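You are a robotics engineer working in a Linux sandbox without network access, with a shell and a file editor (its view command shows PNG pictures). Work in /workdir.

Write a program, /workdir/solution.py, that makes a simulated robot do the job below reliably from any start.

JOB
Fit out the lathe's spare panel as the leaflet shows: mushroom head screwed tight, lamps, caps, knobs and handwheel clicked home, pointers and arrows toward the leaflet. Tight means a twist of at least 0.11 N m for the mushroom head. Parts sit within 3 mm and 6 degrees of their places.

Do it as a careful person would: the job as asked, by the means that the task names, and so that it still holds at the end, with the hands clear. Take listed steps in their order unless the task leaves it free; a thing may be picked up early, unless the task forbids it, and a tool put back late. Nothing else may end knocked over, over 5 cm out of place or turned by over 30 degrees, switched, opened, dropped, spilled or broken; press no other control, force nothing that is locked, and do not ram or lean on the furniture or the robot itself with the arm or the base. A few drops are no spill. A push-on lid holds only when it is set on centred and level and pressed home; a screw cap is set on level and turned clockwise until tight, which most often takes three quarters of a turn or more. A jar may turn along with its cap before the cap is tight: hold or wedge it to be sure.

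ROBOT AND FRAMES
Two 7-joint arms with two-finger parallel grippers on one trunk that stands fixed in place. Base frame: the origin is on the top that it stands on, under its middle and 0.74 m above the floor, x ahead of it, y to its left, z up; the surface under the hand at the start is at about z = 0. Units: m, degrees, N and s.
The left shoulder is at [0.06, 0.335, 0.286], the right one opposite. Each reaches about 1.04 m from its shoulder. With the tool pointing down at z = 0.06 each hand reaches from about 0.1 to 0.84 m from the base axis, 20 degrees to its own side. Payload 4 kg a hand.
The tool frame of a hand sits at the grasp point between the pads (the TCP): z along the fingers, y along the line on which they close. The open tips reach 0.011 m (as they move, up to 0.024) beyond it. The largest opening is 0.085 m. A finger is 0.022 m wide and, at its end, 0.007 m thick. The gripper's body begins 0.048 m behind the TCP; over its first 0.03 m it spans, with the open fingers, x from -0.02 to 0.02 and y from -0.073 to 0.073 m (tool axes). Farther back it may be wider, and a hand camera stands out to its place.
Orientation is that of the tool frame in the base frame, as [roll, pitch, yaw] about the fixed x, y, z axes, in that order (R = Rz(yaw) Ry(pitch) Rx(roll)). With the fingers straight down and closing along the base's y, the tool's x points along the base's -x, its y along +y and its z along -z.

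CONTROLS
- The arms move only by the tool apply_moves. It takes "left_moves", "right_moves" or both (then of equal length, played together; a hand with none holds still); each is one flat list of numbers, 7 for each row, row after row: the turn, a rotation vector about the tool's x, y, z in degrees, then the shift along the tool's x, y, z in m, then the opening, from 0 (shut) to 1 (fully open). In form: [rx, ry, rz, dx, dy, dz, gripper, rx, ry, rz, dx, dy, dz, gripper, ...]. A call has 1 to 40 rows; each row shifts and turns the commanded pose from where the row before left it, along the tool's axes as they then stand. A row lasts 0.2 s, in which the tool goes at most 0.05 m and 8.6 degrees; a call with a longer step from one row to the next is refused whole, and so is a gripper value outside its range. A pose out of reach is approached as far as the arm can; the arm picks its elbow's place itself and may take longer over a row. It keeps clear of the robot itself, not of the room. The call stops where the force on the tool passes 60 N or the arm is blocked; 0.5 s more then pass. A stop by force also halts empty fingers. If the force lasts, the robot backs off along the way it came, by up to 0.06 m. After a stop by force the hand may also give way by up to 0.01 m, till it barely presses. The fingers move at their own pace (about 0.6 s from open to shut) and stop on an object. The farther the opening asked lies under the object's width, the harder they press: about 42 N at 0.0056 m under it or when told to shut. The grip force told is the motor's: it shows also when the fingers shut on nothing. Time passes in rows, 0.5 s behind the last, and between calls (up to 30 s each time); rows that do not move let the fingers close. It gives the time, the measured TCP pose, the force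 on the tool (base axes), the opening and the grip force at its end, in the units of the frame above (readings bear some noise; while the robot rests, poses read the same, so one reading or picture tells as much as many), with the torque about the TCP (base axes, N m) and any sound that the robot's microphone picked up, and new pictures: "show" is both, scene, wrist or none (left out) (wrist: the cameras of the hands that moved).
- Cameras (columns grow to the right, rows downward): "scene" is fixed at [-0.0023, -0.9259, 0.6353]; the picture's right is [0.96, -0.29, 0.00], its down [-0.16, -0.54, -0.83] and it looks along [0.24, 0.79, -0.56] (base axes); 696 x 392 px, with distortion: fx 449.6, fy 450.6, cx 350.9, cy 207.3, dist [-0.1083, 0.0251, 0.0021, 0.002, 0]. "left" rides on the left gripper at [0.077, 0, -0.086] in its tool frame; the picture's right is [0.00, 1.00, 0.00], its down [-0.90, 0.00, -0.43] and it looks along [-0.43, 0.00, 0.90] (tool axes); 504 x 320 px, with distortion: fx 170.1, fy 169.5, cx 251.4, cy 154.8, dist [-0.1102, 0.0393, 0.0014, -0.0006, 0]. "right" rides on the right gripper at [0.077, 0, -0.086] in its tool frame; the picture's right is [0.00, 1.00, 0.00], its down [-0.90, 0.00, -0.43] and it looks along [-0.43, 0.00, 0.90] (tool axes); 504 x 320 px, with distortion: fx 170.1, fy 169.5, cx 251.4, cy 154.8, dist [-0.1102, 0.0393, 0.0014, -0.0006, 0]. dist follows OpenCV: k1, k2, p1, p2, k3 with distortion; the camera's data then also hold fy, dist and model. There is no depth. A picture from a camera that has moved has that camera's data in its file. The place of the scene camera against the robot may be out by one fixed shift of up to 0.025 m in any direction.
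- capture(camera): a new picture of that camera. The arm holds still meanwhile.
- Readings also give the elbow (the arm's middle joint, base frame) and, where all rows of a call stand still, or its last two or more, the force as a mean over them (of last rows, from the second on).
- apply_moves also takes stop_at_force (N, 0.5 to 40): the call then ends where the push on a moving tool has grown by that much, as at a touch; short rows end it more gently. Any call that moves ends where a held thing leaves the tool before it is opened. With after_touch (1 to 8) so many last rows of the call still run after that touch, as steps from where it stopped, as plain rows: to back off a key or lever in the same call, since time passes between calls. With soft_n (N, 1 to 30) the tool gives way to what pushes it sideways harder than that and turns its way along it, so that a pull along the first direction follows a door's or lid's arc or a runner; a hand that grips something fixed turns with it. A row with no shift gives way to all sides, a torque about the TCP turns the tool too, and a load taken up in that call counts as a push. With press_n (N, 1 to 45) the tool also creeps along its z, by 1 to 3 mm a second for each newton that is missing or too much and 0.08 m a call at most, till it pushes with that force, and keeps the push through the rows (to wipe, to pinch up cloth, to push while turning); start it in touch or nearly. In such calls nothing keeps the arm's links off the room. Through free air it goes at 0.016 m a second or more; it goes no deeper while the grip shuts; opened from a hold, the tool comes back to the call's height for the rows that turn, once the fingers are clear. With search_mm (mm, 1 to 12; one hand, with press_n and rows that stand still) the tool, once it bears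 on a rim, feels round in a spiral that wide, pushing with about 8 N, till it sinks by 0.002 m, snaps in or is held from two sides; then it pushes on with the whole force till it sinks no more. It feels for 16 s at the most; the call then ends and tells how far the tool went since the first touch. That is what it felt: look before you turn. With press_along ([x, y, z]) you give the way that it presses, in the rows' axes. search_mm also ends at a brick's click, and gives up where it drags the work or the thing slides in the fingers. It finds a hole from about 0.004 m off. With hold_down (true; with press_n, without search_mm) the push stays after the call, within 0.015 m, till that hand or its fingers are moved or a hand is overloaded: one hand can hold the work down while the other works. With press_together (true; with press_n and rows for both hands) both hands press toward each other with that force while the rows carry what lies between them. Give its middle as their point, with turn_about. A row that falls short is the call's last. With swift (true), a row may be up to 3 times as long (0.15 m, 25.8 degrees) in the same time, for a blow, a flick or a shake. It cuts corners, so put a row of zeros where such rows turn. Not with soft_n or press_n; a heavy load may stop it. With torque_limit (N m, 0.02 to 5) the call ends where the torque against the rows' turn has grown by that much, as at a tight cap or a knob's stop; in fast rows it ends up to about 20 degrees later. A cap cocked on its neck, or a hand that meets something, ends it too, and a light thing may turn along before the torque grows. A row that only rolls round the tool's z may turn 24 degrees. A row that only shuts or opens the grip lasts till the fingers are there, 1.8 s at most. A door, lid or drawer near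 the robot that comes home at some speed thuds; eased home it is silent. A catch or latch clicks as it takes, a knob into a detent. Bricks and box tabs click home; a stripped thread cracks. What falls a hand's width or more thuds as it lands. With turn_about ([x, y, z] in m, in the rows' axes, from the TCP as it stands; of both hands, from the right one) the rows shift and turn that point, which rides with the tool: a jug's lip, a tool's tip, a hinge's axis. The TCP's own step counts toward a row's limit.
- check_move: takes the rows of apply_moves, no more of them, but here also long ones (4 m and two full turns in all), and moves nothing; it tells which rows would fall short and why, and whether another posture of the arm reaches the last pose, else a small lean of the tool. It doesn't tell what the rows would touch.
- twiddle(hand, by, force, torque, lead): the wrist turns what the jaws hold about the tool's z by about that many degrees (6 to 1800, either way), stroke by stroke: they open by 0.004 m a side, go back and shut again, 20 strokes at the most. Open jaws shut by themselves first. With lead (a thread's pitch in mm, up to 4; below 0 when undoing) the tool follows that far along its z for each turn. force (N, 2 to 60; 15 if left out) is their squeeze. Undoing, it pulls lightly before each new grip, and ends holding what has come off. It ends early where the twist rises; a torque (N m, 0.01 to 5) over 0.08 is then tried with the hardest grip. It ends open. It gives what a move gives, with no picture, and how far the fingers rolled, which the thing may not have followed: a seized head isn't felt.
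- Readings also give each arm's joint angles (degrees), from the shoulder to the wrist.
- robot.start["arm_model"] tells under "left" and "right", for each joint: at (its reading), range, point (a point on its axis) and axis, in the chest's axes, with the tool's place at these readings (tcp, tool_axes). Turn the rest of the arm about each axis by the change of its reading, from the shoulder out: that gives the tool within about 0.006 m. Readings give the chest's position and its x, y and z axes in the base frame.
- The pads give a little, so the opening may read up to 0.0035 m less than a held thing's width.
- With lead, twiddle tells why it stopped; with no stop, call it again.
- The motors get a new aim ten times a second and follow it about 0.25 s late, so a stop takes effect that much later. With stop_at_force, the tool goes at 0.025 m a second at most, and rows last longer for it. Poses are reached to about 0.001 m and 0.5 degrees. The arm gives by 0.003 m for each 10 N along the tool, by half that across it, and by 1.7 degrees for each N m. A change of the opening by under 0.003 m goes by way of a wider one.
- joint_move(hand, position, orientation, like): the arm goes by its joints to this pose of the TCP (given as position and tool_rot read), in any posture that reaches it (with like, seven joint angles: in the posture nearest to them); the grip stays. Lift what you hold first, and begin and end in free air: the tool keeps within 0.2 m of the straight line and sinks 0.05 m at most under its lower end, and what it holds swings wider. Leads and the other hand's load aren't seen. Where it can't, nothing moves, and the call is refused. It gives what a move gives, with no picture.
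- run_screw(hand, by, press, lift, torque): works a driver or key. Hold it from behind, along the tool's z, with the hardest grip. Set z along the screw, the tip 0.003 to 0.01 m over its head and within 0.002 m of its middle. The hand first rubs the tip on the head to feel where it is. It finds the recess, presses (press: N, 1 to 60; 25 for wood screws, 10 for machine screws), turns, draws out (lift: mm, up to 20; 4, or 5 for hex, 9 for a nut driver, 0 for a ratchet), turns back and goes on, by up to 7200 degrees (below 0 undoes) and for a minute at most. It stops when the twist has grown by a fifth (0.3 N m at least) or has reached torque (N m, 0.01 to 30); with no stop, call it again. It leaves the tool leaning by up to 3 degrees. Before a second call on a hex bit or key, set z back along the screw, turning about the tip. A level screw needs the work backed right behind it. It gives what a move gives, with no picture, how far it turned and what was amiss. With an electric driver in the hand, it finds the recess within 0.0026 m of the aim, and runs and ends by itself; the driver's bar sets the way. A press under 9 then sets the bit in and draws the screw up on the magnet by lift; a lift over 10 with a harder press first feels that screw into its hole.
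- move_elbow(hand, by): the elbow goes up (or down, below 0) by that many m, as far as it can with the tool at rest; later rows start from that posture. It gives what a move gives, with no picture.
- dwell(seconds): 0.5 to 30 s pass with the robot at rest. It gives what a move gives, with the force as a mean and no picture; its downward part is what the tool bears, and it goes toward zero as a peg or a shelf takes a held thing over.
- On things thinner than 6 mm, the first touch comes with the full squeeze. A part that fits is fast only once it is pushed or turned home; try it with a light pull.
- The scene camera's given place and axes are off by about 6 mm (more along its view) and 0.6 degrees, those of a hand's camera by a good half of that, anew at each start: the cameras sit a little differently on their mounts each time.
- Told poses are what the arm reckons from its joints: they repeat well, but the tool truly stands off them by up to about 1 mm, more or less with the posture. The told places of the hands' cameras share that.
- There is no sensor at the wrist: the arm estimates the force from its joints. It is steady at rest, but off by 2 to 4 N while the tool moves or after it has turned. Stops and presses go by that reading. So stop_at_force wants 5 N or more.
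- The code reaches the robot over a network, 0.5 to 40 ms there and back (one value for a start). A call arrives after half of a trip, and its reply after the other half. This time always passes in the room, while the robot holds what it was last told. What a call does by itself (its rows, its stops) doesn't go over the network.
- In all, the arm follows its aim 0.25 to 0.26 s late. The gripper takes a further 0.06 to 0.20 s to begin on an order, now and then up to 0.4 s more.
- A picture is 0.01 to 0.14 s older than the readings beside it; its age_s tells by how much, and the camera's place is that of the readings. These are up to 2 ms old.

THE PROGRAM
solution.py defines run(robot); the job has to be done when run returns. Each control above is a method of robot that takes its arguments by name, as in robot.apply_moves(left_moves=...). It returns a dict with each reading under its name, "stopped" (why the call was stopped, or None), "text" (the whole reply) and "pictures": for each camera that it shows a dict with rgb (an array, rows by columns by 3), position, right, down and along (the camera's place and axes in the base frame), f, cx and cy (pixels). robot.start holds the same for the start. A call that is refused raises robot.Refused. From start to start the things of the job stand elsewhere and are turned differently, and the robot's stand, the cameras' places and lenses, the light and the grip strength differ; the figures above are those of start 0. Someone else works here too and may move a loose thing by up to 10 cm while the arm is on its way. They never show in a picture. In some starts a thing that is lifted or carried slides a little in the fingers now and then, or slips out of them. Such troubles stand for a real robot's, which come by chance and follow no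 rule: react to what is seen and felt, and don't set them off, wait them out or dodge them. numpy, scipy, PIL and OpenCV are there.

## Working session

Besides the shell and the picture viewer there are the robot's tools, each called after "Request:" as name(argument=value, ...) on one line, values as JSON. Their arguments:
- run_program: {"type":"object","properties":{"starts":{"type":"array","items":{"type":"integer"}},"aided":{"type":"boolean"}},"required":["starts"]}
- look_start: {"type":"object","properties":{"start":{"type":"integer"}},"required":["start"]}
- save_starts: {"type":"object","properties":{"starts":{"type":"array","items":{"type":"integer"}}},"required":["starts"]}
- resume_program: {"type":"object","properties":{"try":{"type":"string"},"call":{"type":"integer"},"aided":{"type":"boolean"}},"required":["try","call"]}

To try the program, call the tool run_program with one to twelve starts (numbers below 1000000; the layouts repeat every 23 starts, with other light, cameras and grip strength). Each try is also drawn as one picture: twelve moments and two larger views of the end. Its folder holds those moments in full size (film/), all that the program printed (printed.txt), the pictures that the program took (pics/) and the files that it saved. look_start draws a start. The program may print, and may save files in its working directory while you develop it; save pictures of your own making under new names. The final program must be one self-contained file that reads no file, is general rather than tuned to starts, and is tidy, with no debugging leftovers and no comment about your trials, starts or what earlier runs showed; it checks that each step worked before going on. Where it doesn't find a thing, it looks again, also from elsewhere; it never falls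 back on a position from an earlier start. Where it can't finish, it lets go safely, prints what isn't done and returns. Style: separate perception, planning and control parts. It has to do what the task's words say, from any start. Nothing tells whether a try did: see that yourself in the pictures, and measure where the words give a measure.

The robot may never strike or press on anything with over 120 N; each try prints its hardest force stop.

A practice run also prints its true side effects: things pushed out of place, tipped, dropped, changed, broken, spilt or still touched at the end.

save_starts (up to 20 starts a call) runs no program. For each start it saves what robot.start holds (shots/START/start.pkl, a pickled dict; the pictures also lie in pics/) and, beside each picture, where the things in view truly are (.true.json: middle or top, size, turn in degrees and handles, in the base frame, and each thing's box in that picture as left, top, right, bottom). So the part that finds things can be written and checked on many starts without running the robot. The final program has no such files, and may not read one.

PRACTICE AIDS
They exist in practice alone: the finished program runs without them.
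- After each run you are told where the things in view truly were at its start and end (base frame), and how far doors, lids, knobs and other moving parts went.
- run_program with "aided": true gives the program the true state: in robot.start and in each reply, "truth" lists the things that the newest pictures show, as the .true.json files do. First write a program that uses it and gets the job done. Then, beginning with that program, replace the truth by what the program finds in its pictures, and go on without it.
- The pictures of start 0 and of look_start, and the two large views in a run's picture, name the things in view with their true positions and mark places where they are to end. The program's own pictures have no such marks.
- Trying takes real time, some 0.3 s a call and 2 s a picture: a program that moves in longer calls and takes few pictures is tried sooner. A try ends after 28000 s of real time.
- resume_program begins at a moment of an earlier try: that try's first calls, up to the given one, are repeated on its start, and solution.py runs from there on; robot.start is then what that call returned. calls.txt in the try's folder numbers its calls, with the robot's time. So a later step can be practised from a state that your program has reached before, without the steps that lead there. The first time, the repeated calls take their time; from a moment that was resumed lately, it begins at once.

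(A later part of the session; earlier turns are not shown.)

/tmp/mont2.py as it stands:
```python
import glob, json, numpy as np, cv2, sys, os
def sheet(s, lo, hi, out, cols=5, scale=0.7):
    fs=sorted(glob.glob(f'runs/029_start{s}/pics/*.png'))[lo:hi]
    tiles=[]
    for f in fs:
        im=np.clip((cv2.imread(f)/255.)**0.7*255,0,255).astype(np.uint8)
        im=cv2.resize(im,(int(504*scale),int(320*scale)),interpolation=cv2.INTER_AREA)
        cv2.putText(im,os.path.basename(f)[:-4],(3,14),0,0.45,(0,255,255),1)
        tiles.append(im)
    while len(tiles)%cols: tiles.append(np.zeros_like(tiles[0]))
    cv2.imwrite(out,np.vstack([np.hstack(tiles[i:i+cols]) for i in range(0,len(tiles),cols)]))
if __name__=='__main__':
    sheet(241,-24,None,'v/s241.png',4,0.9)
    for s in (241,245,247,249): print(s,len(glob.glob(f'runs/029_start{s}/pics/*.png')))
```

View /workdir/v/a241.png

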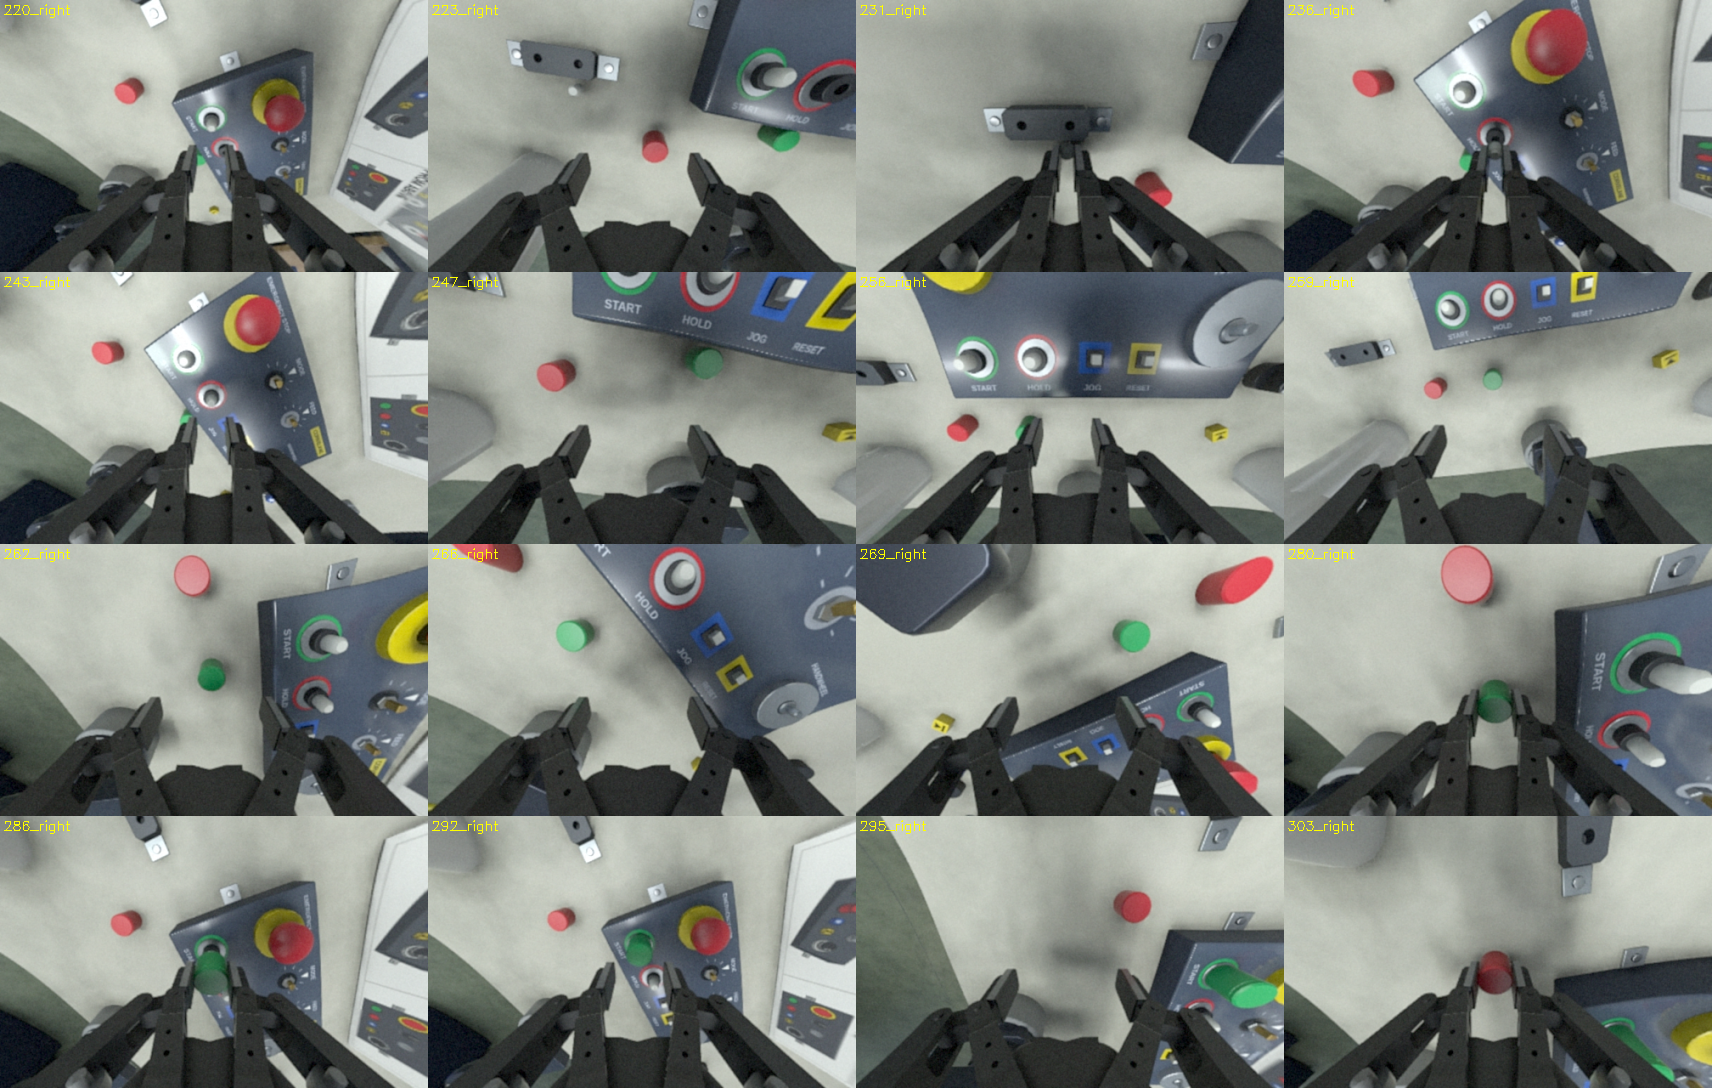

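View /workdir/v/a245.png

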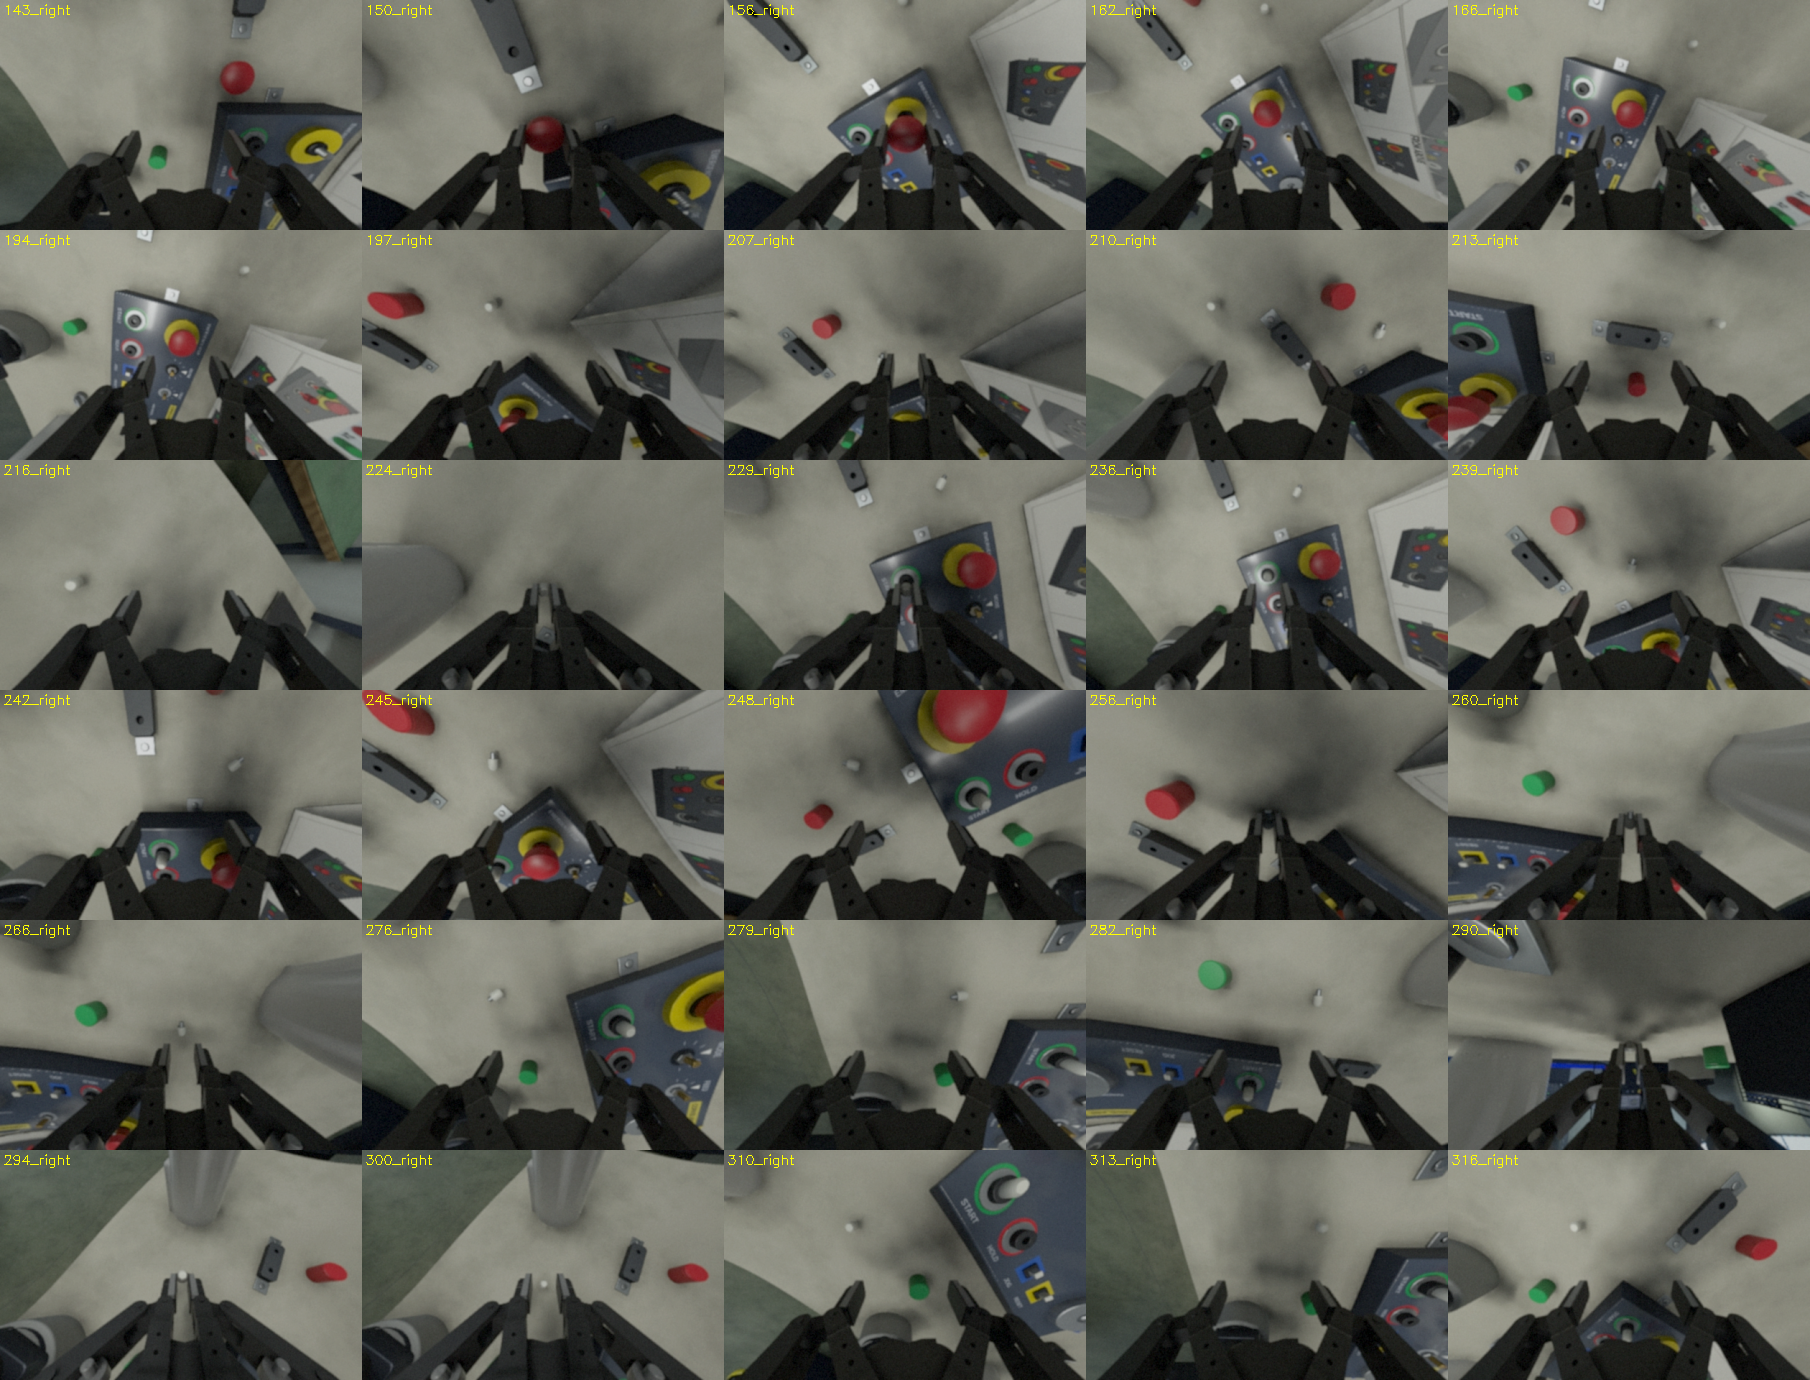

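View /workdir/v/a247.png

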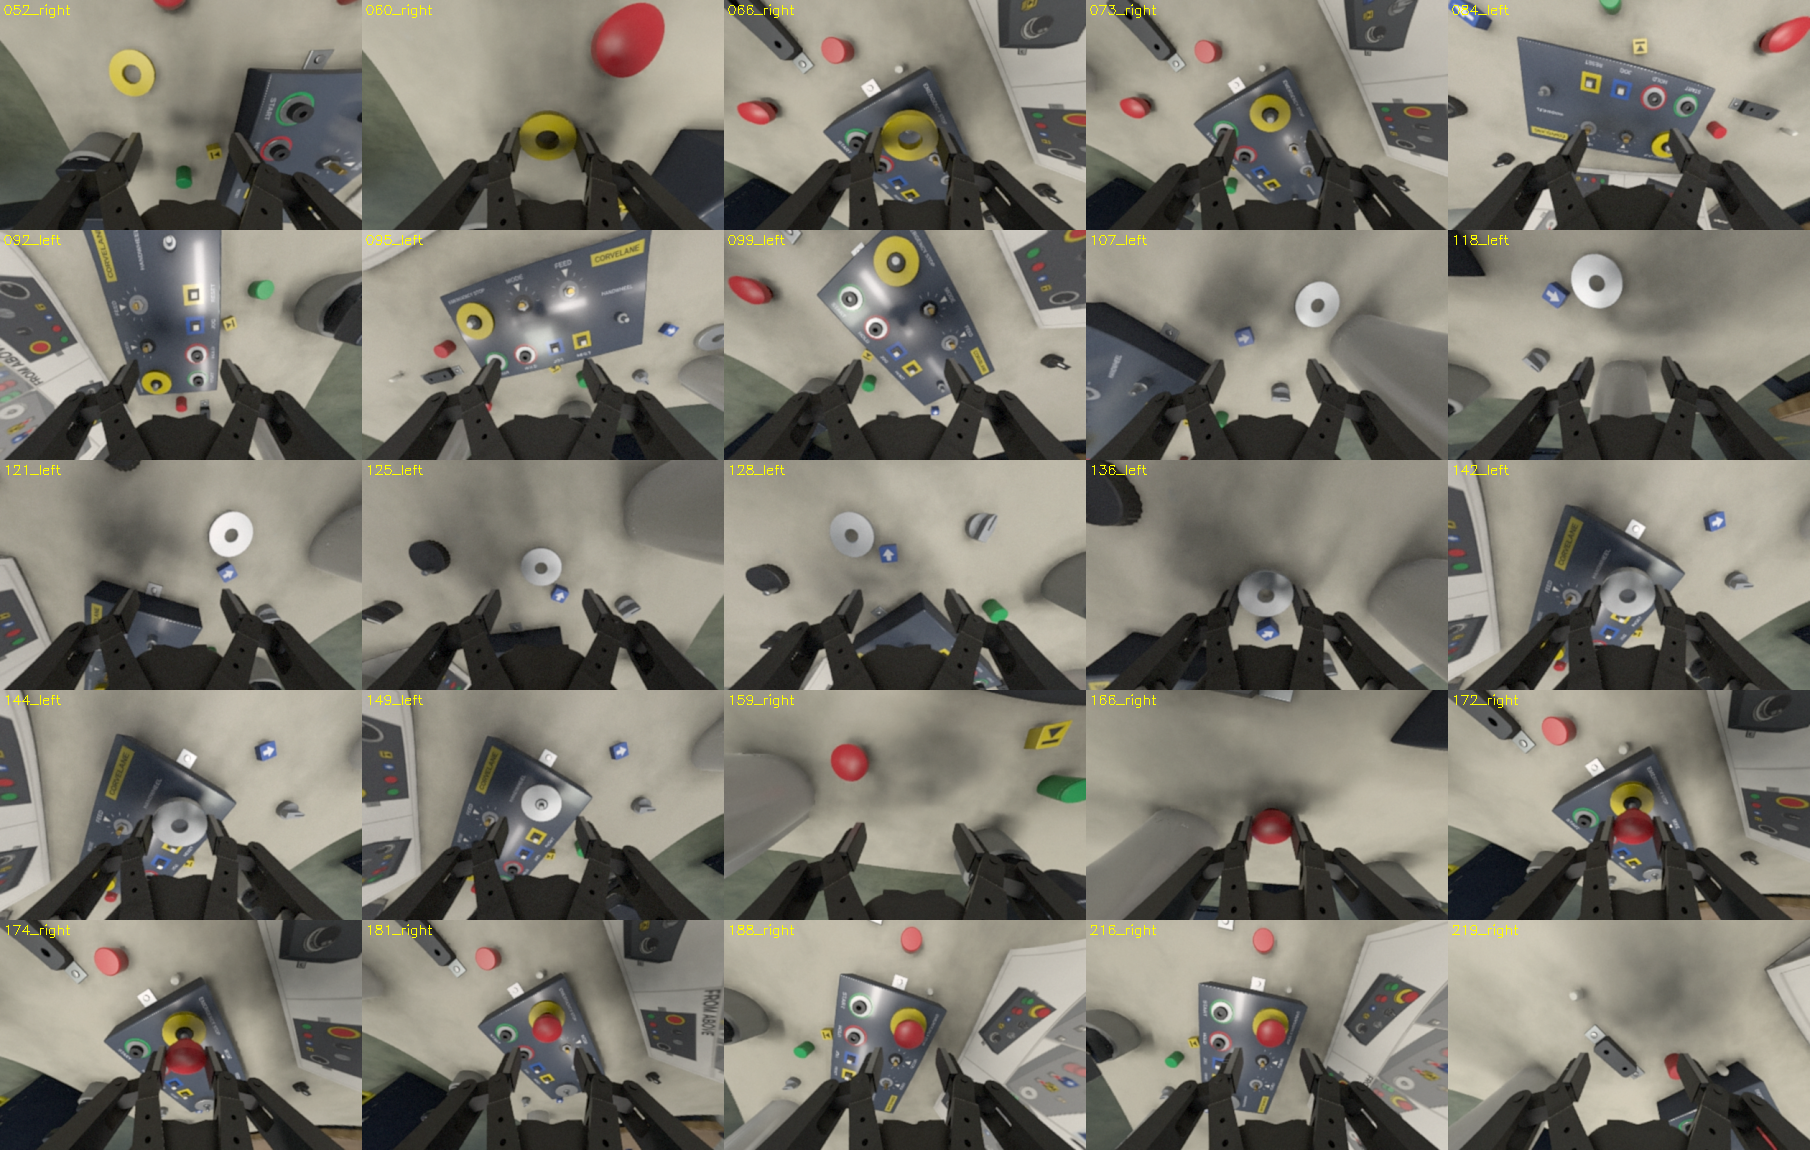

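View /workdir/v/a249.png

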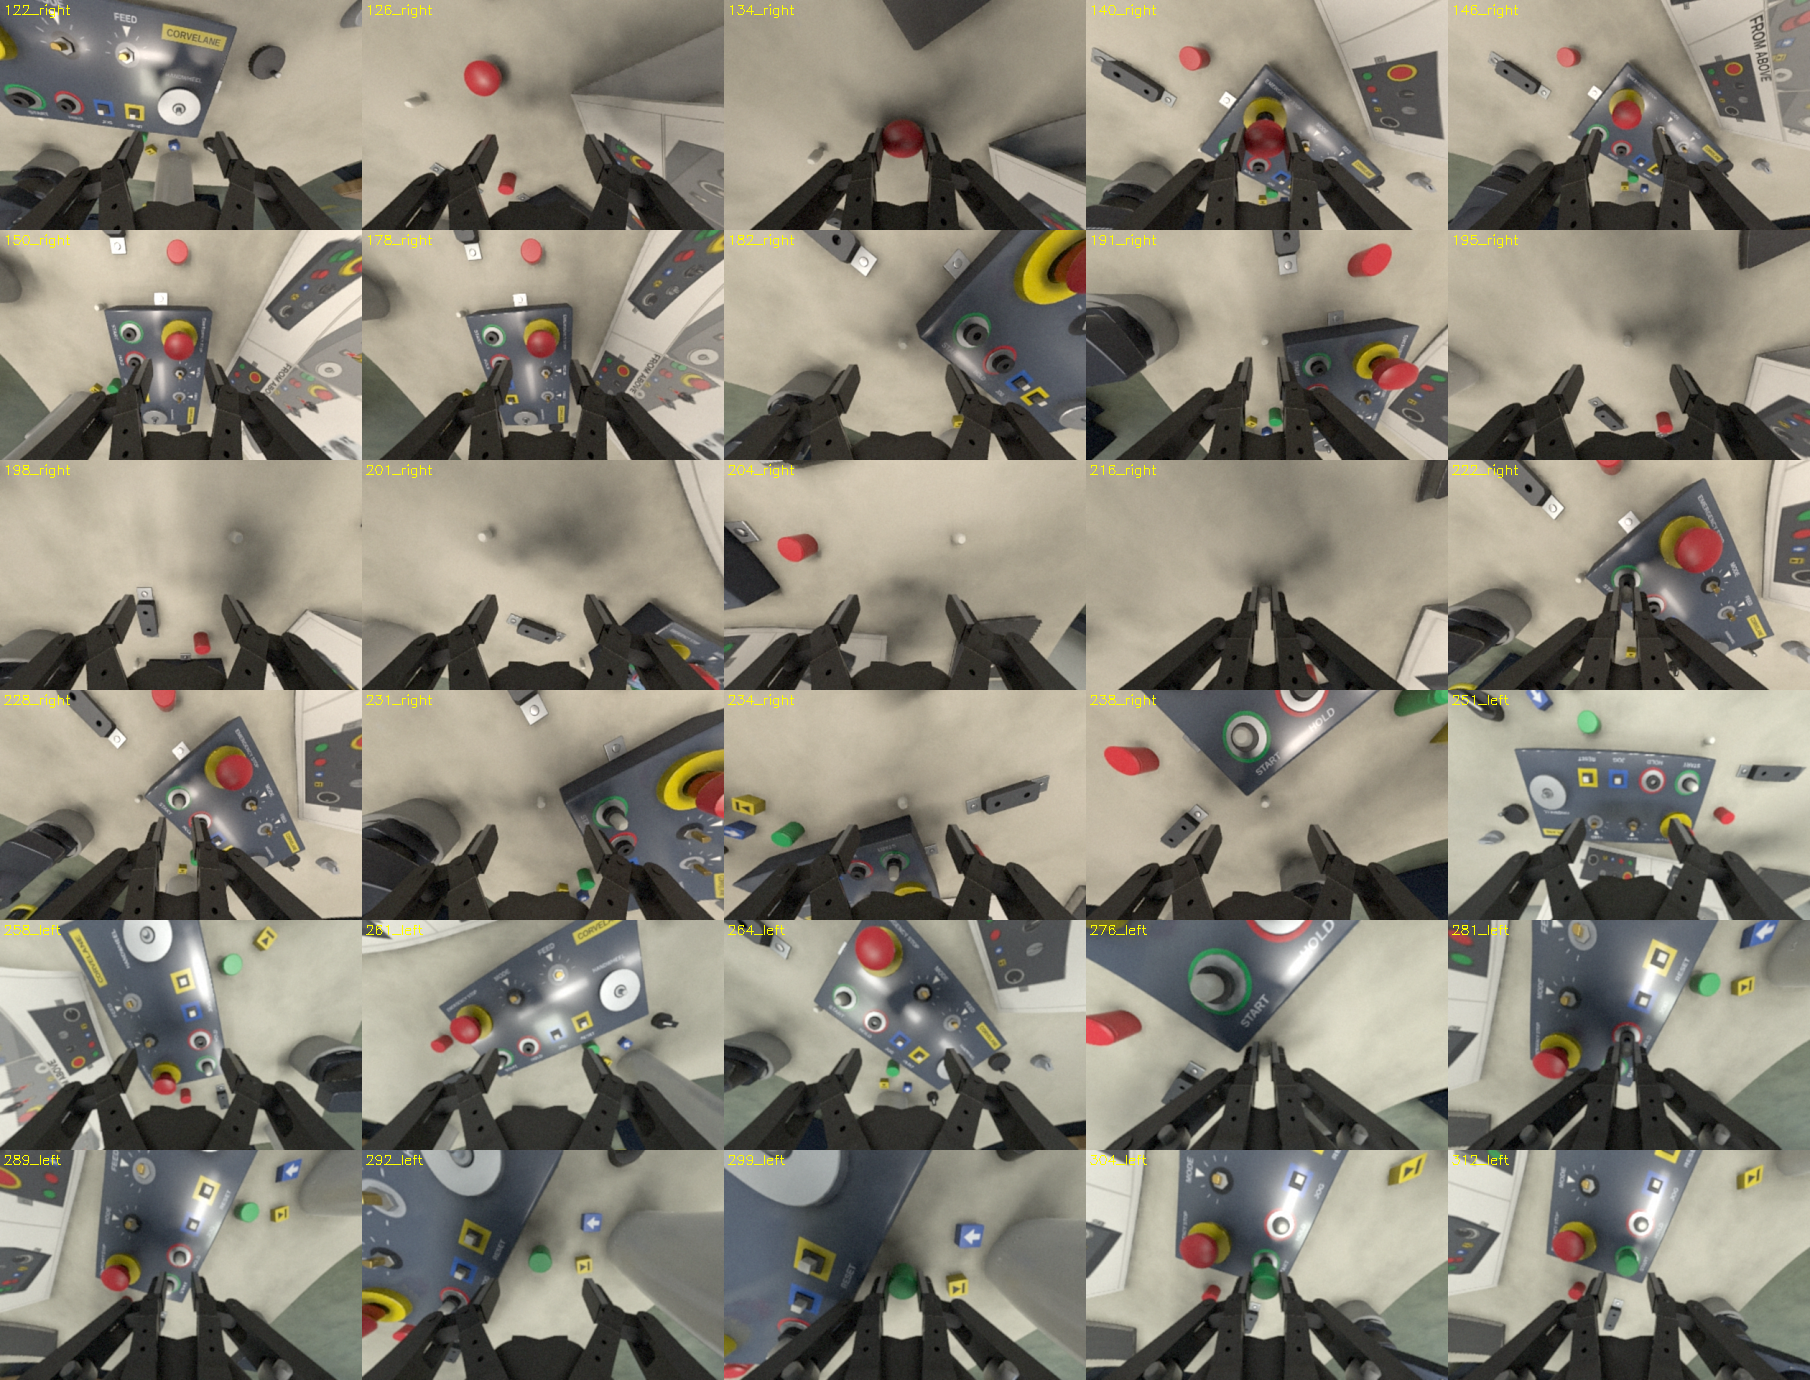

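```bash
cd /workdir && python - <<'EOF'
import sys; sys.path.insert(0,'/tmp')
from mont2 import sheet
sheet(245,54,66,'v/b245.png',4,0.85)
EOF
cmp solution.py runs/029_start251/solution.py && echo "same as run"; grep -nEi 'truth|open\(|pickle|imread|imwrite|np\.load|np\.save|debug|todo|start ?[0-9]|trial|layout' solution.py; grep -n '^import\|^from\|print(\|^TIGHT' solution.py; sed -n 1,22p solution.py; grep -n -A28 'def screw(self, ' solution.py
```

```text
same as run
738:        def misses(trial):
739:            pose = place(trial)
756:    def panel_in(trial, index):
757:        return shift(*trial[10 + 3 * index:13 + 3 * index]) @ slide(panel, trial)
759:    def misses(trial):
760:        camera = inverse(CAMERA_IN_TOOL @ nudge(trial[4:10]))
761:        return np.concatenate([e.misses(camera @ tools[i] @ panel_in(trial, i)) for i, e in enumerate(edges)])
6:import copy
7:import itertools
8:import time
9:from contextlib import contextmanager, suppress
10:from dataclasses import dataclass, field, replace
11:from functools import cached_property, lru_cache
13:import cv2
14:import numpy as np
15:from scipy.ndimage import maximum_filter
16:from scipy.spatial import ConvexHull
17:from scipy.spatial.transform import Rotation
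498:TIGHT = 0.11                 # N m
1874:        print("Setback:", setback)
2504:                    print(f"No {seat.kind.name} is to be found.")
2523:        print("Not done: " + ", ".join(undone) if undone else "The panel is fitted out.")
"""Fits out the lathe's spare control panel in the order of the leaflet.

The file has five parts: geometry and models, perception, planning, control and the job itself.
Poses are 4 x 4 matrices in metres; the drawings of the things are given in millimetres.
"""
import copy
import itertools
import time
from contextlib import contextmanager, suppress
from dataclasses import dataclass, field, replace
from functools import cached_property, lru_cache

import cv2
import numpy as np
from scipy.ndimage import maximum_filter
from scipy.spatial import ConvexHull
from scipy.spatial.transform import Rotation

MM = 1e-3
HANDS = ("left", "right")
UP = np.array([0.0, 0.0, 1.0])
DOWN = np.diag([1.0, -1.0, -1.0, 1.0])
1974:    def screw(self, degrees, torque):
1975-        """Turns what is between the jaws clockwise; gives how far, and whether the torque was reached."""
1976-        reply = self.call("twiddle", hand=self.side, by=degrees, force=20, torque=torque, lead=THREAD_PITCH)
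1977-        self.aim, self.fingers = self.tool, self.opening
1978-        return float(reply.get("fingers rolled", 0.0)), "torque asked for" in (reply["stopped"] or "")
1979-
1980-    def look(self):
1981-        picture = self.call("capture", camera=self.side)["pictures"][self.side]
1982-        return View(picture, self.tool, self.opening, self.mount)
1983-
1984-
1985-class Rig:
1986-    """Both hands, led along the planner's routes; one works while the other waits aside."""
1987-
1988-    TIME_LIMIT, THINKING_LIMIT = 5000, 3000    # seconds after which nothing new is begun
1989-
1990-    def __init__(self, robot, readings, planner):
1991-        self.hands = {side: Hand(robot, side, readings) for side in HANDS}
1992-        self.planner = planner
1993-        self.busy = None
1994-        self.readings, self.begun = readings, time.process_time()
1995-
1996-    @property
1997-    def out_of_time(self):
1998-        return self.readings["time"] > self.TIME_LIMIT or time.process_time() - self.begun > self.THINKING_LIMIT
1999-
2000-    def go(self, hand, goal, load=None):
2001-        if distance(hand.aim, goal) < 0.3 * MM and angle_between(hand.aim, goal) < 0.3:
2002-            return
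```

View /workdir/v/b245.png

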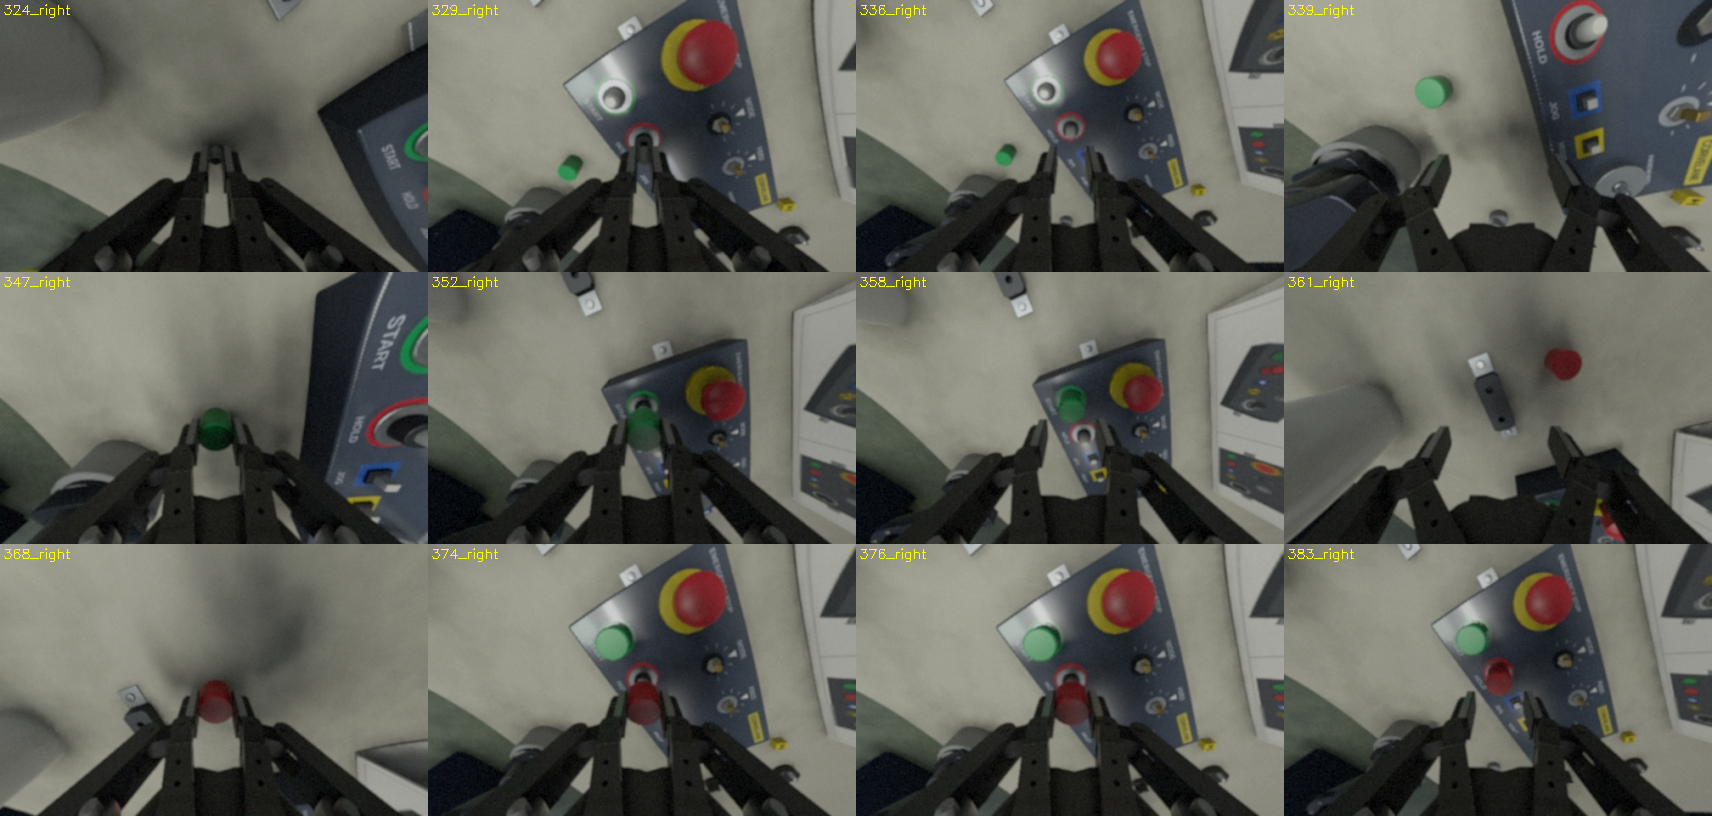

